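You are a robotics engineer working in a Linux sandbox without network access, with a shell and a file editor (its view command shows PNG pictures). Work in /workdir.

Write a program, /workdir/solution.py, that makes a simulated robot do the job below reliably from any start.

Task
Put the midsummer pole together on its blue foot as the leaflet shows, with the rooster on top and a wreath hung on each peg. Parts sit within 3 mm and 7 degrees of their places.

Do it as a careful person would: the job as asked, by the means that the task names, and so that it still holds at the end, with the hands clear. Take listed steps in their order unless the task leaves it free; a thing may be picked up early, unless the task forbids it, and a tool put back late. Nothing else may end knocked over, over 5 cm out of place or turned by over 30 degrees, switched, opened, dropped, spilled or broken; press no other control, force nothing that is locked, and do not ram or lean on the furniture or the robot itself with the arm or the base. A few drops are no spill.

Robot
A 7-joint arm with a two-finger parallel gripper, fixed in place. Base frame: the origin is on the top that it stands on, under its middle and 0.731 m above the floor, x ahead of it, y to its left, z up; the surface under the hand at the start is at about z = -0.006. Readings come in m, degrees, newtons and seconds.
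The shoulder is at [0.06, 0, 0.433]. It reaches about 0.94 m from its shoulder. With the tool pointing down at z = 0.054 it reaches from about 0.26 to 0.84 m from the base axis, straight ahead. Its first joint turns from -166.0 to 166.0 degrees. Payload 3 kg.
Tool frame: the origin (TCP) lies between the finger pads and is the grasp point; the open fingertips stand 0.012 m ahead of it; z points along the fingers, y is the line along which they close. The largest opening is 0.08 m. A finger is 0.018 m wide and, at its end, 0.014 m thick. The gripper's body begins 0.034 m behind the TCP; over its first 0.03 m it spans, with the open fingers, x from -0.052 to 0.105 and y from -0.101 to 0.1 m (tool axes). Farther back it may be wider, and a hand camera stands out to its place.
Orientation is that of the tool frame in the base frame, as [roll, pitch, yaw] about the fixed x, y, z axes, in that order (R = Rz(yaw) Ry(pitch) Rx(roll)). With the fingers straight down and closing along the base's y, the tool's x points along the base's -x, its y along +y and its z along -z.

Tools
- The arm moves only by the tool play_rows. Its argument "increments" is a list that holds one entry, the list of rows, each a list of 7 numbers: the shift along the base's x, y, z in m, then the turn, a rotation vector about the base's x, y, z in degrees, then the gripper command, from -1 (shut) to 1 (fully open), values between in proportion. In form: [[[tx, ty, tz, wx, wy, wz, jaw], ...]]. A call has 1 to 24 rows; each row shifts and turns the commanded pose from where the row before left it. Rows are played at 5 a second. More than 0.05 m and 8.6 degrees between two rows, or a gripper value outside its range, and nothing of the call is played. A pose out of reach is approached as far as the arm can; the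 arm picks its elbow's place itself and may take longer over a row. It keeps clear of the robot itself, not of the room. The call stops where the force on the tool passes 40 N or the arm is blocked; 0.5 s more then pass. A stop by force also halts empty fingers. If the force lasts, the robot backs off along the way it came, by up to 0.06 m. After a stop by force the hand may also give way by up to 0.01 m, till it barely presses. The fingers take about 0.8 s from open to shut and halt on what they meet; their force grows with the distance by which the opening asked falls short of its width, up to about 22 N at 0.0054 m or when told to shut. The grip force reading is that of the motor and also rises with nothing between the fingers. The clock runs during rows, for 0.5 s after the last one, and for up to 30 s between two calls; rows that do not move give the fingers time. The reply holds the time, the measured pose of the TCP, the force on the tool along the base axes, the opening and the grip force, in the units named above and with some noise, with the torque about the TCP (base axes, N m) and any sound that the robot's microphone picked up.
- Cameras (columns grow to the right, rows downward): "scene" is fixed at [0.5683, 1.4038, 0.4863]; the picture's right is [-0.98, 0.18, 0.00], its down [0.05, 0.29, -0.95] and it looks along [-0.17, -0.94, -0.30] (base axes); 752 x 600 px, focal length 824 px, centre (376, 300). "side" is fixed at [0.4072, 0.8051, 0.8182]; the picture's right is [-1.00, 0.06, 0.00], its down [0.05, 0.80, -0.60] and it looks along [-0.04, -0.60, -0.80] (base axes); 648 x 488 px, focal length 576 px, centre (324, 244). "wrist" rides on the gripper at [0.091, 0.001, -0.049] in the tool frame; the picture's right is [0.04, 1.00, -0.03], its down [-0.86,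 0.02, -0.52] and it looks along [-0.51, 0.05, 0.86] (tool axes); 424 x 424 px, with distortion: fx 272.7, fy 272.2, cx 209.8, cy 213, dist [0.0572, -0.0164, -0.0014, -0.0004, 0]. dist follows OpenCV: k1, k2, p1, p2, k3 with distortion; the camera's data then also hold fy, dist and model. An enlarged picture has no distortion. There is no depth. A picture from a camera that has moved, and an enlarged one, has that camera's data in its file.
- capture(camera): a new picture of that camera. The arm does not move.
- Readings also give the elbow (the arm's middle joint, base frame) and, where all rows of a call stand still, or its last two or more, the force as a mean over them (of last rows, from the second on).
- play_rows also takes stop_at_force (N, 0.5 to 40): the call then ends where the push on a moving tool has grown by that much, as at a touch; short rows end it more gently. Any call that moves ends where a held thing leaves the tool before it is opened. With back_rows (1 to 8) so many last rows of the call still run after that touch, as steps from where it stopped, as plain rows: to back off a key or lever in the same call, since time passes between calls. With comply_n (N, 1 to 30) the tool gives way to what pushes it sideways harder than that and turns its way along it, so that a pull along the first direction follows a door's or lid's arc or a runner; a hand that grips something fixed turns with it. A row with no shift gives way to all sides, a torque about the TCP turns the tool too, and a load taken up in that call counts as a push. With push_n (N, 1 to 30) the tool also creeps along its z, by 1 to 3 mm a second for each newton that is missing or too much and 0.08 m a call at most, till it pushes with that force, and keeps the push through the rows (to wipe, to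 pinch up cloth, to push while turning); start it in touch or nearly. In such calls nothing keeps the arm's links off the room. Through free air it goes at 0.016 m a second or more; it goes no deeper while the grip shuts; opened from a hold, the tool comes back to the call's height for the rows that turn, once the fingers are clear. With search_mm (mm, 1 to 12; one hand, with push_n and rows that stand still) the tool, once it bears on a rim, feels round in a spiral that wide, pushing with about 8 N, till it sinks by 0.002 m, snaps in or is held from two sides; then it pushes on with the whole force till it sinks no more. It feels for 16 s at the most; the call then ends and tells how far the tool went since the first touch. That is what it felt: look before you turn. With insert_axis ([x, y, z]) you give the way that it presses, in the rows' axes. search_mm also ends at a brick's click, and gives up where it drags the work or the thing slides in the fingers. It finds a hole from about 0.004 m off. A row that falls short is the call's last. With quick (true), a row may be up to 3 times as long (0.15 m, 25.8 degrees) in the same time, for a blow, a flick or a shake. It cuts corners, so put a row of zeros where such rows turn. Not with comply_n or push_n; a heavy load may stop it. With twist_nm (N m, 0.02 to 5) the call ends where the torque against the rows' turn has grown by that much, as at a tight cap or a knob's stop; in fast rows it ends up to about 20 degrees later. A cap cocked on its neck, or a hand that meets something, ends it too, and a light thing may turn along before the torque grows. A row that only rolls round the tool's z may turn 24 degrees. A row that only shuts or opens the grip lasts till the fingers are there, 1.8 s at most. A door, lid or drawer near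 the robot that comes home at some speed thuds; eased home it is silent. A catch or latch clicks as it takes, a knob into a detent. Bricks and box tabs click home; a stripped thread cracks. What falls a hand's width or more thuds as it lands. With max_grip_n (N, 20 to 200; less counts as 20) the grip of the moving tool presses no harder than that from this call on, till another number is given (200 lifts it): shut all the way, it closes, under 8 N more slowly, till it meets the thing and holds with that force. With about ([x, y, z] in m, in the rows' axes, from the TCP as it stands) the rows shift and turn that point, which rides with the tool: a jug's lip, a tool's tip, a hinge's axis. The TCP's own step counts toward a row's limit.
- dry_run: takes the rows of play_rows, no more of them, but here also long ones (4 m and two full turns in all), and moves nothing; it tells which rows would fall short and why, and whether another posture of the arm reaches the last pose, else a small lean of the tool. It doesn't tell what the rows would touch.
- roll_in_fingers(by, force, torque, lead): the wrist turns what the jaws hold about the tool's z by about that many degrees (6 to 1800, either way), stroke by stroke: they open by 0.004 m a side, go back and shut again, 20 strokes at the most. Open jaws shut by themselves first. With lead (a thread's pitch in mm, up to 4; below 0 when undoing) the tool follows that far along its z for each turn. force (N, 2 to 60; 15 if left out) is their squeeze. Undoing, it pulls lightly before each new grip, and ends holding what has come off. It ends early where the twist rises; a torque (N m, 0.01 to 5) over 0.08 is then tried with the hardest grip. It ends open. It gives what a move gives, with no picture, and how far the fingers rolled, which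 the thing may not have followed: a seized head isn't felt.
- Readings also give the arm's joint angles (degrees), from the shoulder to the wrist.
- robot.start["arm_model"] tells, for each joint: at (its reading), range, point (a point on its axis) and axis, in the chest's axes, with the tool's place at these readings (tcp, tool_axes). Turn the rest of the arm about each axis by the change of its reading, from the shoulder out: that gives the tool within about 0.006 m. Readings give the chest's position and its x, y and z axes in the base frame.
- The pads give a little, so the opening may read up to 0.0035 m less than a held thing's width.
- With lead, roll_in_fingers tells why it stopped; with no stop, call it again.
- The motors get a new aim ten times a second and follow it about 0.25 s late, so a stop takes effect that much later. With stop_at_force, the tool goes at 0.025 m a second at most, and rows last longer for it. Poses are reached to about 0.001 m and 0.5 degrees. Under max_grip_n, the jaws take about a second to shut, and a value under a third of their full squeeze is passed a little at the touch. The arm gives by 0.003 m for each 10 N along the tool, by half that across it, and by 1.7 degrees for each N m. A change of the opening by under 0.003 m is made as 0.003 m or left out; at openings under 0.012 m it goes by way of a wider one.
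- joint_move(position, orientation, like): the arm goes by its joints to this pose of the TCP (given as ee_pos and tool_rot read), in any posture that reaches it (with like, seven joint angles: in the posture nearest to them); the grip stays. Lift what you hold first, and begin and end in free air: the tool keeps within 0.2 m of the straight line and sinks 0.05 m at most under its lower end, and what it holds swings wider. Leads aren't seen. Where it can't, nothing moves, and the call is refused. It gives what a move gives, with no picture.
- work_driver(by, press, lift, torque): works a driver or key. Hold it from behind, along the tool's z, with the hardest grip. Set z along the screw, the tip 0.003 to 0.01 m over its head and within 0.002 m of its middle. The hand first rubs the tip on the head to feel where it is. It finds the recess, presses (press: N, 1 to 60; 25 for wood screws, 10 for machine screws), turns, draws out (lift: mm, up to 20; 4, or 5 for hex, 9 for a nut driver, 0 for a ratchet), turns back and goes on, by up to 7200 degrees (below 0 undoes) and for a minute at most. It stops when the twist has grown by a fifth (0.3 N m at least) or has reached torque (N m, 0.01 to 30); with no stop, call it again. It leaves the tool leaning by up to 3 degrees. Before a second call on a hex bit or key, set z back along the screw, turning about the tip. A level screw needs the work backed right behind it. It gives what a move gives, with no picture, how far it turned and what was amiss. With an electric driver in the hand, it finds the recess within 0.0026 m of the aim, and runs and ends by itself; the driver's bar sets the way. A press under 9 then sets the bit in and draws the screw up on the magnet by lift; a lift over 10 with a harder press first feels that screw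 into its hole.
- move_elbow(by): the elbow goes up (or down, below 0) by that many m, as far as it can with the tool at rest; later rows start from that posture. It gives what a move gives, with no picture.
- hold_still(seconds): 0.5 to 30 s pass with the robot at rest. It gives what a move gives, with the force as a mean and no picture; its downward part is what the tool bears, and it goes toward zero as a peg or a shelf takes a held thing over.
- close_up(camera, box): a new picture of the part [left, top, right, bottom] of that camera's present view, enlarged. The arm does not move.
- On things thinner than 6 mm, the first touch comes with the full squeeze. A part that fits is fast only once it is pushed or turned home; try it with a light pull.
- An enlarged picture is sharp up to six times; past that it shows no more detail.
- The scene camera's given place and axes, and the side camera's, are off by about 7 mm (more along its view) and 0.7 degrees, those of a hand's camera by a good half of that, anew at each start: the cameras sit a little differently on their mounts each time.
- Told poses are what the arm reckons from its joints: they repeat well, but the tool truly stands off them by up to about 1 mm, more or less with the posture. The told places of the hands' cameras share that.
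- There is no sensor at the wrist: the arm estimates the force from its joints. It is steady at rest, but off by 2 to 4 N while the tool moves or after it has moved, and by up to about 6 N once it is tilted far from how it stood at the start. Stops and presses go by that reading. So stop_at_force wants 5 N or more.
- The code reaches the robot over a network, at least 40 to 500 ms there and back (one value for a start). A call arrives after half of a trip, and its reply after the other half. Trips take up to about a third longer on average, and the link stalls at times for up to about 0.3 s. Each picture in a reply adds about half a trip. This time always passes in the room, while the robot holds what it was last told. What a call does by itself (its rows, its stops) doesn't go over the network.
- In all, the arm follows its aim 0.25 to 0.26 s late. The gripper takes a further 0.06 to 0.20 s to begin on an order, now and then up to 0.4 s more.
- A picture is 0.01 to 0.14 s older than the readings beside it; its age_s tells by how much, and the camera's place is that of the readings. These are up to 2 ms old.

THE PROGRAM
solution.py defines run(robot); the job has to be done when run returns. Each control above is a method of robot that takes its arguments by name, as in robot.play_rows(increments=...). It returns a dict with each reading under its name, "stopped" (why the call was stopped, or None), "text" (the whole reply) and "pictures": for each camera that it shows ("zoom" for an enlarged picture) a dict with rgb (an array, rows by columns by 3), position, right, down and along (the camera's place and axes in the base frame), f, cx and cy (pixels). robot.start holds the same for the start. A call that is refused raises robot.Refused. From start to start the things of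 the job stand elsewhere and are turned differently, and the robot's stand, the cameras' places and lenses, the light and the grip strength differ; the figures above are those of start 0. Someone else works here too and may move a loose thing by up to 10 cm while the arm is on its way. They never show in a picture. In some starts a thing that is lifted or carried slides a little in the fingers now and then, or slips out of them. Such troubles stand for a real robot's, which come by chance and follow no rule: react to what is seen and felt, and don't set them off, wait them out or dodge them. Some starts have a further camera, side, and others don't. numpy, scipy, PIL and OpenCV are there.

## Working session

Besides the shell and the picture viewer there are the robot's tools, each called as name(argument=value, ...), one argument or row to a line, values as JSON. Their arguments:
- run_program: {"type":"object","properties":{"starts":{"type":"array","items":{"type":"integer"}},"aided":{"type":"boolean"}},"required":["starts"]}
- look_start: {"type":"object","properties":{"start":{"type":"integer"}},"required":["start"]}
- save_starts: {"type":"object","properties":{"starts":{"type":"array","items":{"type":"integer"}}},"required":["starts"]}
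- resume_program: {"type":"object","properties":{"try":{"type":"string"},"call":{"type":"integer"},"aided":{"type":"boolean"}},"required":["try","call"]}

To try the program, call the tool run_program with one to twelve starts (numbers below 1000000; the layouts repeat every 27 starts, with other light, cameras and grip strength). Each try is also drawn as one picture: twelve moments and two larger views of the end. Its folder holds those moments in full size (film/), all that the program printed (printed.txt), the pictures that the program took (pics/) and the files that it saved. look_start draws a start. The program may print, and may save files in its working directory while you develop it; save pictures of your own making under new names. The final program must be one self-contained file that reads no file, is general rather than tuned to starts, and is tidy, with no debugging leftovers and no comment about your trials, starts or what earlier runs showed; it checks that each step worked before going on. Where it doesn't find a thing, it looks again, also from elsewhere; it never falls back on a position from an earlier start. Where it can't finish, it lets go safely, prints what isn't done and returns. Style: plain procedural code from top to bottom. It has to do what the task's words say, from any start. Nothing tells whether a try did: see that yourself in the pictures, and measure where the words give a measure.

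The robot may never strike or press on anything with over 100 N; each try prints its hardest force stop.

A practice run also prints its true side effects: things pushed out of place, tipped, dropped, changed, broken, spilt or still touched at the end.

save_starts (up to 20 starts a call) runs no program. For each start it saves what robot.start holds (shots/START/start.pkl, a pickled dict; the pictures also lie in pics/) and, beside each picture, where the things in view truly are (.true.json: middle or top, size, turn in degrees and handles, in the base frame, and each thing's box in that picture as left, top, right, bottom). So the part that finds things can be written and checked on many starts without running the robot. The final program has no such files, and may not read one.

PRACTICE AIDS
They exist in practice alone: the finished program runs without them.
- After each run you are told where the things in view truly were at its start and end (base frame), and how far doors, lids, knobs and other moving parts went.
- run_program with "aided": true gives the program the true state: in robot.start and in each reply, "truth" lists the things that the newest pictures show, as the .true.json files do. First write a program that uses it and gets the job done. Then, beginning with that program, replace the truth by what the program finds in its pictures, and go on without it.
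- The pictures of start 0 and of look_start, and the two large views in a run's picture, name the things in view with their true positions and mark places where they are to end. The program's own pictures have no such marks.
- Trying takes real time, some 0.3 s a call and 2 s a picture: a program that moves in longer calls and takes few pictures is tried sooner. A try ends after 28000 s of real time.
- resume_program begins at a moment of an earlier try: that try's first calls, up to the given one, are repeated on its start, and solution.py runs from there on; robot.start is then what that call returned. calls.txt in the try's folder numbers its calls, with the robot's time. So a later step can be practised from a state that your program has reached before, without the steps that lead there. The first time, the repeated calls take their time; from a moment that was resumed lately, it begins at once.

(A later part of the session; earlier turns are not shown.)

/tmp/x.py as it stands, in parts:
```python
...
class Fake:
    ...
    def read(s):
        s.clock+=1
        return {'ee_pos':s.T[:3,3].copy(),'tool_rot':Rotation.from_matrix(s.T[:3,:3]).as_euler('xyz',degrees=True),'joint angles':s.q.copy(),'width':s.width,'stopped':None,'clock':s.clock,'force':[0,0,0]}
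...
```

```bash
cd /workdir && cat src/*.py > solution.py && wc -l solution.py && awk 'length>120' solution.py | wc -l && python3 -m pyflakes solution.py 2>&1 | head; python3 -c "import ast,sys; ast.parse(open('/workdir/solution.py').read()); print('ok')"; ls; ls dev; cat dev/judge.py
```

```text
1960 solution.py
0
python3.13: No module named pyflakes
ok
dev
dev0.py
lib0.py
mont.py
pics
rect.py
runs
shots
show.py
solution.py
src
src_old17
src_old20
src_old23
src_old28
src_old31
src_old33
src_old38
start0
v
closing.py
collect.py
drops.py
env.py
final_038.py
hard
hooks.py
judge.py
late.py
lg.sh
lie.py
o1.txt
o2.txt
par.sh
shape.py
sub.py
t1.py
t10.py
t11.py
t12.py
t13.py
t14.py
t15.py
t16.py
t17.py
t18.py
t19.py
t2.py
t20.py
t21.py
t22.py
t23.py
t24.py
t25.py
t26.py
t27.py
t28.py
t29.py
t3.py
t30.py
t31.py
t4.py
t5.py
t6.py
t7.py
t8.py
t9.py
x1.py
x2.py
import sys,numpy as np
# per line: start, then x y z yaw (mm, deg) of foot pole garland crossbar spire rooster wreath wreath
def R(a): a=np.radians(a); return np.array([[np.cos(a),-np.sin(a),0],[np.sin(a),np.cos(a),0],[0,0,1]])
def wrap(a,p): return (a+p/2)%p-p/2
for l in sys.stdin:
    v=np.array(l.split(),float)
    if not len(v): continue
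    T=v[1:].reshape(8,4); f=T[0]; yaw=T[3,3]-wrap(T[3,3]-f[3],90)
    loc=(T[:,:3]-f[:3])@R(yaw)
    nom=np.array([(0,0,0),(0,0,73.5),(0,0,74),(0,-11,129.5),(0,0,168.5),(-0.7,0,208),(64*np.sign(loc[6,0]),-19,114.4),(64*np.sign(loc[7,0]),-19,114.4)])
    d=np.linalg.norm(loc-nom,axis=1); a=wrap(T[:,3]-yaw,np.array([90,90,90,360,90,360,180,180]))
    rel=(T[6:,:3]-T[3,:3])@R(T[3,3])-(nom[6:]-nom[3])
    print(int(v[0]),'mm',d[1:].round(1),'deg',a[1:].astype(int),'wreaths on bar',rel.round(1).tolist(),'OK' if d.max()<3 and abs(a).max()<7 and np.linalg.norm(rel,axis=1).max()<3 else 'OUT')
```

```bash
cd /workdir && python3 - <<'E'
import ast,collections
src=open('solution.py').read()
t=ast.parse(src)
defs=[]
for n in t.body:
    if isinstance(n,(ast.FunctionDef,ast.ClassDef)): defs.append(n.name)
    elif isinstance(n,ast.Assign):
        for x in n.targets:
            for y in ast.walk(x):
                if isinstance(y,ast.Name): defs.append(y.id)
    elif isinstance(n,(ast.Import,ast.ImportFrom)):
        for a in n.names: defs.append((a.asname or a.name).split('.')[0])
use=collections.Counter(n.id for n in ast.walk(t) if isinstance(n,ast.Name) and isinstance(n.ctx,ast.Load))
print('unused',[d for d in defs if not use[d]])
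print('dups',[d for d,c in collections.Counter(defs).items() if c>1])
import builtins
for f in t.body:
    if isinstance(f,ast.FunctionDef):
        st={n.id for n in ast.walk(f) if isinstance(n,ast.Name) and isinstance(n.ctx,ast.Store)}
        args={a.arg for n in ast.walk(f) if isinstance(n,ast.arguments) for a in n.args+n.kwonlyargs+([n.vararg] if n.vararg else [])+([n.kwarg] if n.kwarg else [])}
        inner={n.name for n in ast.walk(f) if isinstance(n,ast.FunctionDef)}|{n.name for n in ast.walk(f) if isinstance(n,ast.ExceptHandler) and n.name}
        ld={n.id for n in ast.walk(f) if isinstance(n,ast.Name) and isinstance(n.ctx,ast.Load)}
        u=(st|args)-ld-{'_'}
        und=ld-st-args-inner-set(defs)-set(dir(builtins))
        if u or und: print(f.name,'unused',u,'undefined',und)
E
grep -n "open(\|imwrite\|truth\|DEBUG\|TODO" solution.py
```

```text
unused ['run']
dups []
```

run_program(
  starts=[2763,2764,2765,2766,2767,2768,2769,2770,2771,2772],
)

```text
start 2763: the program ran to its end; ended at 785 s after 484 calls; force stops 0; side effects: none; picture: runs/053_start2763/film.png
truly, at the start (base frame, m): pole foot middle [0.42, 0.273, 0.022], turned 116.0 degrees; leafy pole middle [0.576, 0.33, 0.083], turned 48.0 degrees; spoked garland middle [0.699, 0.385, 0.007], turned -150.0 degrees; leafy crossbar middle [0.506, 0.426, 0.009], turned 35.0 degrees; pole spire middle [0.312, 0.007, 0.033], turned 160.0 degrees; gilt rooster middle [0.27, 0.025, 0.023], turned 84.0 degrees; flower wreath middle [0.308, 0.173, 0.028], turned 49.0 degrees; flower wreath middle [0.241, 0.095, 0.028], turned 47.0 degrees; midsummer pole board middle [0.421, 0.25, 0.009], turned -132.0 degrees
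truly, at the end (base frame, m): pole foot middle [0.42, 0.273, 0.022], turned 116.0 degrees; leafy pole middle [0.42, 0.273, 0.095], turned 26.0 degrees; spoked garland middle [0.42, 0.273, 0.096], turned 26.0 degrees; leafy crossbar middle [0.43, 0.278, 0.151], turned 116.0 degrees; pole spire middle [0.421, 0.273, 0.19], turned -154.0 degrees; gilt rooster middle [0.421, 0.272, 0.229], turned 117.0 degrees; flower wreath middle [0.466, 0.224, 0.135], turned 116.0 degrees; flower wreath middle [0.41, 0.339, 0.136], turned 114.0 degrees; midsummer pole board middle [0.421, 0.25, 0.009], turned -132.0 degrees; midsummer pole leaflet middle [0.637, -0.014, 0.128], turned -130.0 degrees
truly, parts that move: disc player play key slides from 0 (shut) to 2 (open) mm: -0 at the start, -0 to -0 on the way, -0 at the end; disc player lid turns from 0 (shut) to 75 (open) degrees: -0 at the start, -0 to -0 on the way, -0 at the end
The midsummer pole is put together.

start 2764: the program ran to its end; ended at 930 s after 680 calls; force stops 0; side effects: none; picture: runs/053_start2764/film.png
truly, at the start (base frame, m): pole foot middle [0.41, -0.299, 0.021], turned 122.0 degrees; leafy pole middle [0.314, -0.12, 0.083], turned 129.0 degrees; spoked garland middle [0.234, -0.047, 0.008], turned -124.0 degrees; leafy crossbar middle [0.217, -0.193, 0.009], turned 123.0 degrees; pole spire middle [0.5, -0.265, 0.033], turned 110.0 degrees; gilt rooster middle [0.609, -0.431, 0.022], turned -178.0 degrees; flower wreath middle [0.469, -0.412, 0.027], turned 138.0 degrees; flower wreath middle [0.538, -0.474, 0.027], turned 138.0 degrees; midsummer pole board middle [0.394, -0.275, 0.008], turned -42.0 degrees
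truly, at the end (base frame, m): pole foot middle [0.41, -0.299, 0.021], turned 122.0 degrees; leafy pole middle [0.41, -0.299, 0.095], turned -58.0 degrees; spoked garland middle [0.41, -0.299, 0.095], turned -58.0 degrees; leafy crossbar middle [0.419, -0.293, 0.151], turned 122.0 degrees; pole spire middle [0.41, -0.299, 0.19], turned -58.0 degrees; gilt rooster middle [0.411, -0.299, 0.229], turned 122.0 degrees; flower wreath middle [0.457, -0.345, 0.135], turned 121.0 degrees; flower wreath middle [0.391, -0.235, 0.135], turned -58.0 degrees; midsummer pole board middle [0.394, -0.275, 0.008], turned -42.0 degrees
truly, parts that move: disc player lid turns from 0 (shut) to 75 (open) degrees: -0 at the start, -0 to -0 on the way, -0 at the end
Trying again: the first wreath did not sit well.
Trying again: the first wreath did not sit well.
The midsummer pole is put together.

start 2765: the program ran to its end; ended at 661 s after 498 calls; force stops 0; side effects: none; picture: runs/053_start2765/film.png
truly, at the start (base frame, m): pole foot middle [0.388, 0.152, 0.022], turned 18.0 degrees; leafy pole middle [0.258, 0.224, 0.084], turned -95.0 degrees; spoked garland middle [0.488, 0.238, 0.009], turned -82.0 degrees; leafy crossbar middle [0.207, 0.132, 0.01], turned 170.0 degrees; pole spire middle [0.606, 0.247, 0.034], turned -131.0 degrees; gilt rooster middle [0.629, 0.167, 0.023], turned -73.0 degrees; flower wreath middle [0.558, 0.098, 0.029], turned 163.0 degrees; flower wreath middle [0.64, 0.124, 0.029], turned -179.0 degrees; midsummer pole board middle [0.399, 0.171, 0.009], turned 1.0 degrees
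truly, at the end (base frame, m): pole foot middle [0.388, 0.152, 0.022], turned 18.0 degrees; leafy pole middle [0.388, 0.153, 0.096], turned 108.0 degrees; spoked garland middle [0.388, 0.153, 0.096], turned -162.0 degrees; leafy crossbar middle [0.385, 0.164, 0.152], turned -162.0 degrees; pole spire middle [0.388, 0.153, 0.191], turned -161.0 degrees; gilt rooster middle [0.389, 0.154, 0.23], turned -161.0 degrees; flower wreath middle [0.444, 0.19, 0.136], turned 18.0 degrees; flower wreath middle [0.321, 0.152, 0.137], turned -161.0 degrees; midsummer pole board middle [0.399, 0.171, 0.009], turned 1.0 degrees
truly, parts that move: disc player play key slides from 0 (shut) to 2 (open) mm: -0 at the start, -0 to -0 on the way, -0 at the end
The midsummer pole is put together.

start 2766: the program ran to its end; ended at 792 s after 537 calls; force stops 0; side effects: none; picture: runs/053_start2766/film.png
truly, at the start (base frame, m): pole foot middle [0.459, -0.192, 0.021], turned -45.0 degrees; leafy pole middle [0.368, -0.077, 0.083], turned 135.0 degrees; spoked garland middle [0.275, -0.031, 0.008], turned -97.0 degrees; leafy crossbar middle [0.264, -0.121, 0.009], turned 147.0 degrees; pole spire middle [0.569, -0.282, 0.033], turned 33.0 degrees; gilt rooster middle [0.645, -0.261, 0.022], turned 164.0 degrees; flower wreath middle [0.509, -0.352, 0.028], turned 137.0 degrees; flower wreath middle [0.594, -0.4, 0.028], turned 140.0 degrees
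truly, at the end (base frame, m): pole foot middle [0.459, -0.192, 0.021], turned -45.0 degrees; leafy pole middle [0.459, -0.192, 0.095], turned 135.0 degrees; spoked garland middle [0.459, -0.192, 0.095], turned 45.0 degrees; leafy crossbar middle [0.466, -0.184, 0.151], turned 135.0 degrees; pole spire middle [0.459, -0.192, 0.19], turned 45.0 degrees; gilt rooster middle [0.459, -0.192, 0.229], turned 135.0 degrees; flower wreath middle [0.518, -0.223, 0.136], turned 137.0 degrees; flower wreath middle [0.426, -0.134, 0.136], turned 135.0 degrees; midsummer pole board middle [0.441, -0.209, 0.008], turned -40.0 degrees; midsummer pole leaflet middle [0.683, 0.012, 0.128], turned -38.0 degrees
truly, parts that move: disc player play key slides from 0 (shut) to 2 (open) mm: -0 at the start, -0 to -0 on the way, -0 at the end; disc player lid turns from 0 (shut) to 75 (open) degrees: -0 at the start, -0 to -0 on the way, -0 at the end
Trying again: the garland has been moved.
The midsummer pole is put together.

start 2767: the program ran to its end; ended at 1009 s after 702 calls; force stops 0; side effects: none; picture: runs/053_start2767/film.png
truly, at the start (base frame, m): pole foot middle [0.341, -0.203, 0.026], turned 39.0 degrees; leafy pole middle [0.338, -0.076, 0.087], turned 137.0 degrees; spoked garland middle [0.288, -0.004, 0.013], turned 4.0 degrees; leafy crossbar middle [0.231, -0.114, 0.013], turned -43.0 degrees; pole spire middle [0.456, -0.156, 0.037], turned -31.0 degrees; gilt rooster middle [0.568, -0.319, 0.027], turned -25.0 degrees; flower wreath middle [0.479, -0.323, 0.032], turned -35.0 degrees; flower wreath middle [0.531, -0.433, 0.032], turned 126.0 degrees; midsummer pole board middle [0.402, -0.212, 0.013], turned -43.0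 degrees
truly, at the end (base frame, m): pole foot middle [0.341, -0.203, 0.026], turned 39.0 degrees; leafy pole middle [0.341, -0.202, 0.099], turned 39.0 degrees; spoked garland middle [0.342, -0.202, 0.1], turned 129.0 degrees; leafy crossbar middle [0.35, -0.195, 0.155], turned 129.0 degrees; pole spire middle [0.341, -0.202, 0.194], turned -51.0 degrees; gilt rooster middle [0.342, -0.201, 0.234], turned 128.0 degrees; flower wreath middle [0.397, -0.24, 0.141], turned -51.0 degrees; flower wreath middle [0.316, -0.14, 0.14], turned 129.0 degrees; midsummer pole board middle [0.402, -0.212, 0.013], turned -43.0 degrees
truly, parts that move: disc player play key slides from 0 (shut) to 2 (open) mm: -0 at the start, -0 to -0 on the way, -0 at the end; disc player lid turns from 0 (shut) to 75 (open) degrees: -0 at the start, -0 to -0 on the way, -0 at the end
Trying again: the crossbar has been moved.
Trying again: the crossbar slipped out of the fingers.
Trying again: the first wreath did not sit well.
The midsummer pole is put together.

start 2768: the program ran to its end; ended at 1110 s after 695 calls; force stops 0; side effects: none; picture: runs/053_start2768/film.png
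truly, at the start (base frame, m): pole foot middle [0.38, -0.209, 0.018], turned -67.0 degrees; leafy pole middle [0.333, -0.056, 0.08], turned -154.0 degrees; spoked garland middle [0.238, 0.028, 0.005], turned 129.0 degrees; leafy crossbar middle [0.204, -0.108, 0.006], turned -47.0 degrees; pole spire middle [0.594, -0.317, 0.03], turned 8.0 degrees; gilt rooster middle [0.492, -0.239, 0.019], turned 32.0 degrees; flower wreath middle [0.445, -0.342, 0.025], turned 125.0 degrees; flower wreath middle [0.494, -0.426, 0.025], turned 132.0 degrees; midsummer pole leaflet middle [0.664, -0.029, 0.125], turned -50.0 degrees; shaggy troll figure middle [0.816, 0.252, 0.222], turned -109.0 degrees; pocket diary middle [0.339, 0.161, 0.0], turned 10.0 degrees; disc player middle [0.5, 0.327, 0.011], turned -46.0 degrees; folded glasses middle [0.467, 0.351, 0.054], turned -18.0 degrees; midsummer pole board middle [0.37, -0.214, 0.005], turned -48.0 degrees; disc player lid middle [0.469, 0.353, 0.027], turned to -0.0 degrees (shut 0.0, open 75.0); tall troll figure middle [0.705, 0.401, 0.221], turned -33.0 degrees
truly, at the end (base frame, m): pole foot middle [0.38, -0.209, 0.018], turned -67.0 degrees; leafy pole middle [0.38, -0.209, 0.092], turned -157.0 degrees; spoked garland middle [0.38, -0.209, 0.092], turned 113.0 degrees; leafy crossbar middle [0.376, -0.199, 0.148], turned -157.0 degrees; pole spire middle [0.38, -0.209, 0.187], turned -157.0 degrees; gilt rooster middle [0.381, -0.209, 0.226], turned -157.0 degrees; flower wreath middle [0.433, -0.169, 0.132], turned 24.0 degrees; flower wreath middle [0.314, -0.217, 0.133], turned 21.0 degrees; midsummer pole board middle [0.37, -0.214, 0.005], turned -48.0 degrees
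truly, parts that move: disc player lid turns from 0 (shut) to 75 (open) degrees: -0 at the start, -0 to -0 on the way, -0 at the end; disc player play key slides from 0 (shut) to 2 (open) mm: -0 at the start, -0 to -0 on the way, -0 at the end
Trying again: the garland has been moved.
Trying again: the garland did not sit well.
Trying again: the spire slipped out of the fingers.
The midsummer pole is put together.

start 2769: the program ran to its end; ended at 848 s after 595 calls; force stops 0; side effects: none; picture: runs/053_start2769/film.png
truly, at the start (base frame, m): pole foot middle [0.426, -0.259, 0.02], turned -39.0 degrees; leafy pole middle [0.377, -0.105, 0.082], turned 129.0 degrees; spoked garland middle [0.292, -0.073, 0.007], turned 111.0 degrees; leafy crossbar middle [0.247, -0.144, 0.008], turned 135.0 degrees; pole spire middle [0.552, -0.425, 0.032], turned 68.0 degrees; gilt rooster middle [0.527, -0.302, 0.021], turned -150.0 degrees; flower wreath middle [0.49, -0.373, 0.027], turned 140.0 degrees; flower wreath middle [0.523, -0.482, 0.027], turned 115.0 degrees
truly, at the end (base frame, m): pole foot middle [0.426, -0.259, 0.02], turned -39.0 degrees; leafy pole middle [0.426, -0.259, 0.094], turned -39.0 degrees; spoked garland middle [0.426, -0.259, 0.094], turned 140.0 degrees; leafy crossbar middle [0.432, -0.25, 0.15], turned 142.0 degrees; pole spire middle [0.426, -0.259, 0.189], turned -39.0 degrees; gilt rooster middle [0.427, -0.259, 0.228], turned 141.0 degrees; flower wreath middle [0.489, -0.283, 0.134], turned -40.0 degrees; flower wreath middle [0.386, -0.206, 0.135], turned 143.0 degrees; midsummer pole board middle [0.423, -0.248, 0.007], turned -51.0 degrees
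truly, parts that move: disc player play key slides from 0 (shut) to 2 (open) mm: -0 at the start, -0 to -0 on the way, -0 at the end; disc player lid turns from 0 (shut) to 75 (open) degrees: -0 at the start, -0 to -0 on the way, -0 at the end
Trying again: the crossbar has been moved.
Trying again: the second wreath did not sit well.
The midsummer pole is put together.

start 2770: the program ran to its end; ended at 775 s after 513 calls; force stops 0; side effects: none; picture: runs/053_start2770/film.png
truly, at the start (base frame, m): pole foot middle [0.487, 0.149, 0.02], turned 88.0 degrees; leafy pole middle [0.341, 0.205, 0.081], turned 4.0 degrees; spoked garland middle [0.28, 0.221, 0.007], turned 158.0 degrees; leafy crossbar middle [0.309, 0.081, 0.007], turned 31.0 degrees; pole spire middle [0.661, 0.239, 0.031], turned 5.0 degrees; gilt rooster middle [0.725, 0.213, 0.021], turned 135.0 degrees; flower wreath middle [0.627, 0.093, 0.026], turned 178.0 degrees; flower wreath middle [0.721, 0.115, 0.026], turned -17.0 degrees; pocket diary middle [0.202, 0.369, 0.002], turned -52.0 degrees; disc player play key middle [0.256, 0.554, 0.034], slid to -0.0 (shut 0.0, open 0.002); folded glasses middle [0.137, 0.606, 0.056], turned 28.0 degrees; midsummer pole leaflet middle [0.563, 0.505, 0.127], turned 1.0 degrees; disc player middle [0.177, 0.613, 0.013], turned 0.0 degrees; disc player lid middle [0.137, 0.609, 0.029], turned to -0.0 degrees (shut 0.0, open 75.0); radio aerial tip middle [0.097, 0.742, 0.408], slid to 0.0 (shut 0.0, open 0.17); midsummer pole board middle [0.48, 0.147, 0.007], turned -2.0 degrees
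truly, at the end (base frame, m): pole foot middle [0.487, 0.149, 0.02], turned 88.0 degrees; leafy pole middle [0.487, 0.149, 0.093], turned -2.0 degrees; spoked garland middle [0.487, 0.149, 0.094], turned 87.0 degrees; leafy crossbar middle [0.487, 0.16, 0.149], turned 178.0 degrees; pole spire middle [0.487, 0.149, 0.188], turned -2.0 degrees; gilt rooster middle [0.487, 0.15, 0.228], turned 178.0 degrees; flower wreath middle [0.552, 0.166, 0.134], turned -1.0 degrees; flower wreath middle [0.424, 0.17, 0.134], turned -1.0 degrees; midsummer pole board middle [0.48, 0.147, 0.007], turned -2.0 degrees
truly, parts that move: disc player play key slides from 0 (shut) to 2 (open) mm: -0 at the start, -0 to -0 on the way, -0 at the end; disc player lid turns from 0 (shut) to 75 (open) degrees: -0 at the start, -0 to -0 on the way, -0 at the end; radio aerial tip slides from 0 (shut) to 170 (open) mm: 0 at the start, 0 to 0 on the way, 0 at the end; radio aerial turns from 0 (shut) to 115 (open) degrees: -0 at the start, -0 to -0 on the way, -0 at the end
The midsummer pole is put together.

start 2771: the program ran to its end; ended at 674 s after 515 calls; force stops 0; side effects: none; picture: runs/053_start2771/film.png
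truly, at the start (base frame, m): pole foot middle [0.425, -0.194, 0.017], turned -54.0 degrees; leafy pole middle [0.362, -0.032, 0.079], turned 137.0 degrees; spoked garland middle [0.271, 0.062, 0.004], turned 159.0 degrees; leafy crossbar middle [0.226, -0.106, 0.005], turned 126.0 degrees; pole spire middle [0.484, -0.151, 0.029], turned 150.0 degrees; gilt rooster middle [0.595, -0.29, 0.018], turned 170.0 degrees; flower wreath middle [0.49, -0.307, 0.023], turned -49.0 degrees; flower wreath middle [0.524, -0.399, 0.023], turned 136.0 degrees; midsummer pole board middle [0.413, -0.191, 0.004], turned -45.0 degrees; midsummer pole leaflet middle [0.675, 0.009, 0.124], turned -39.0 degrees
truly, at the end (base frame, m): pole foot middle [0.425, -0.194, 0.017], turned -54.0 degrees; leafy pole middle [0.425, -0.194, 0.091], turned 36.0 degrees; spoked garland middle [0.424, -0.194, 0.091], turned -144.0 degrees; leafy crossbar middle [0.434, -0.188, 0.147], turned 126.0 degrees; pole spire middle [0.425, -0.194, 0.186], turned 126.0 degrees; gilt rooster middle [0.425, -0.194, 0.225], turned 125.0 degrees; flower wreath middle [0.477, -0.236, 0.131], turned -54.0 degrees; flower wreath middle [0.403, -0.131, 0.131], turned -54.0 degrees; midsummer pole board middle [0.413, -0.191, 0.004], turned -45.0 degrees
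truly, parts that move: disc player lid turns from 0 (shut) to 75 (open) degrees: -0 at the start, -0 to -0 on the way, -0 at the end
The midsummer pole is put together.

start 2772: the program ran to its end; ended at 1016 s after 646 calls; force stops 1, the hardest at 57 N; side effects: none; picture: runs/053_start2772/film.png
truly, at the start (base frame, m): pole foot middle [0.415, 0.152, 0.018], turned 42.0 degrees; leafy pole middle [0.27, 0.185, 0.08], turned 19.0 degrees; spoked garland middle [0.369, 0.253, 0.005], turned 25.0 degrees; leafy crossbar middle [0.226, 0.095, 0.006], turned -6.0 degrees; pole spire middle [0.561, 0.171, 0.03], turned -61.0 degrees; gilt rooster middle [0.504, 0.25, 0.019], turned 132.0 degrees; flower wreath middle [0.565, 0.138, 0.025], turned -174.0 degrees; flower wreath middle [0.657, 0.148, 0.025], turned -174.0 degrees; midsummer pole board middle [0.413, 0.171, 0.005], turned 6.0 degrees; midsummer pole leaflet middle [0.443, 0.511, 0.125], turned 9.0 degrees
truly, at the end (base frame, m): pole foot middle [0.415, 0.152, 0.018], turned 42.0 degrees; leafy pole middle [0.415, 0.152, 0.092], turned 42.0 degrees; spoked garland middle [0.415, 0.152, 0.092], turned -139.0 degrees; leafy crossbar middle [0.407, 0.145, 0.148], turned -48.0 degrees; pole spire middle [0.415, 0.152, 0.187], turned 132.0 degrees; gilt rooster middle [0.415, 0.152, 0.226], turned -49.0 degrees; flower wreath middle [0.443, 0.092, 0.133], turned 131.0 degrees; flower wreath middle [0.359, 0.188, 0.133], turned -49.0 degrees; midsummer pole board middle [0.413, 0.171, 0.005], turned 6.0 degrees
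truly, parts that move: disc player lid turns from 0 (shut) to 75 (open) degrees: -0 at the start, -0 to -0 on the way, -0 at the end; disc player play key slides from 0 (shut) to 2 (open) mm: -0 at the start, -0 to -0 on the way, -0 at the end
Trying again: the crossbar has been moved.
Trying again: the hand met something on its way to the crossbar.
Trying again: the second wreath is not where it was seen.
The midsummer pole is put together.
```

```bash
cd /workdir && python3 dev/judge.py <<'E'
2763 420 273 22 116 420 273 95 26 420 273 96 26 430 278 151 116 421 273 190 -154 421 272 229 117 466 224 135 116 410 339 136 114
2764 410 -299 21 122 410 -299 95 -58 410 -299 95 -58 419 -293 151 122 410 -299 190 -58 411 -299 229 122 457 -345 135 121 391 -235 135 -58
2765 388 152 22 18 388 153 96 108 388 153 96 -162 385 164 152 -162 388 153 191 -161 389 154 230 -161 444 190 136 18 321 152 137 -161
2766 459 -192 21 -45 459 -192 95 135 459 -192 95 45 466 -184 151 135 459 -192 190 45 459 -192 229 135 518 -223 136 137 426 -134 136 135
2767 341 -203 26 39 341 -202 99 39 342 -202 100 129 350 -195 155 129 341 -202 194 -51 342 -201 234 128 397 -240 141 -51 316 -140 140 129
2768 380 -209 18 -67 380 -209 92 -157 380 -209 92 113 376 -199 148 -157 380 -209 187 -157 381 -209 226 -157 433 -169 132 24 314 -217 133 21
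2769 426 -259 20 -39 426 -259 94 -39 426 -259 94 140 432 -250 150 142 426 -259 189 -39 427 -259 228 141 489 -283 134 -40 386 -206 135 143
2770 487 149 20 88 487 149 93 -2 487 149 94 87 487 160 149 178 487 149 188 -2 487 150 228 178 552 166 134 -1 424 170 134 -1
2771 425 -194 17 -54 425 -194 91 36 424 -194 91 -144 434 -188 147 126 425 -194 186 126 425 -194 225 125 477 -236 131 -54 403 -131 131 -54
2772 415 152 18 42 415 152 92 42 415 152 92 -139 407 145 148 -48 415 152 187 132 415 152 226 -49 443 92 133 131 359 188 133 -49
E
grep -n -i "stop" runs/053_start2772/calls.txt | cut -c1-260 | grep -v "stop_at_force" | head; head -5 runs/053_start2772/calls.txt | cut -c1-300
```

```text
2763 mm [0.5 0.  0.5 1.1 1.3 1.7 1.1] deg [ 0  0  0  0  1  0 -2] wreaths on bar [[-0.3, -0.7, -0.9], [-0.4, -0.8, 0.1]] OK
2764 mm [0.5 0.  0.6 0.5 0.9 3.5 1.3] deg [ 0  0  0  0  0 -1  0] wreaths on bar [[-0.2, 3.3, -0.9], [0.0, 1.0, -0.9]] OUT
2765 mm [1.1 1.  1.7 1.1 1.8 1.1 1.8] deg [0 0 0 1 1 0 1] wreaths on bar [[-0.1, 1.5, -0.9], [0.6, -0.4, 0.1]] OK
2766 mm [0.5 0.  1.  0.5 0.7 1.1 1.5] deg [0 0 0 0 0 2 0] wreaths on bar [[-0.3, -1.2, 0.1], [-0.4, 0.9, 0.1]] OK
2767 mm [1.1 1.4 1.3 1.1 2.6 1.4 1.5] deg [ 0  0  0  0 -1  0  0] wreaths on bar [[-0.5, -0.2, 1.1], [0.1, -0.2, 0.1]] OK
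2768 mm [0.5 0.  0.6 0.5 0.4 2.9 0.8] deg [ 0  0  0  0  0  1 -2] wreaths on bar [[-0.2, 2.7, -0.9], [0.1, 0.3, 0.1]] OK
2769 mm [0.5 0.  1.1 0.5 0.6 2.  3.1] deg [ 0 -1  1  0  0 -1  2] wreaths on bar [[-1.2, -1.1, -0.9], [-0.7, 1.6, 0.1]] OUT
2770 mm [0.5 0.  0.6 0.5 1.2 0.6 0.5] deg [ 0 -1  0  0  0  1  1] wreaths on bar [[-0.8, -0.3, 0.1], [-0.7, 0.2, 0.1]] OK
2771 mm [0.5 1.  0.7 0.5 0.7 1.8 0.5] deg [ 0  0  0  0 -1  0  0] wreaths on bar [[-0.1, 1.4, -0.9], [0.3, -0.4, -0.9]] OK
2772 mm [0.5 0.  0.6 0.5 0.7 1.  1.6] deg [ 0 -1  0  0 -1 -1 -1] wreaths on bar [[-0.5, -0.7, 0.1], [-0.1, 1.1, 0.1]] OK
1 1.2 s play_rows
2 1.6 s close_up
3 3.3 s joint_move
4 3.5 s close_up
5 5.1 s joint_move
```

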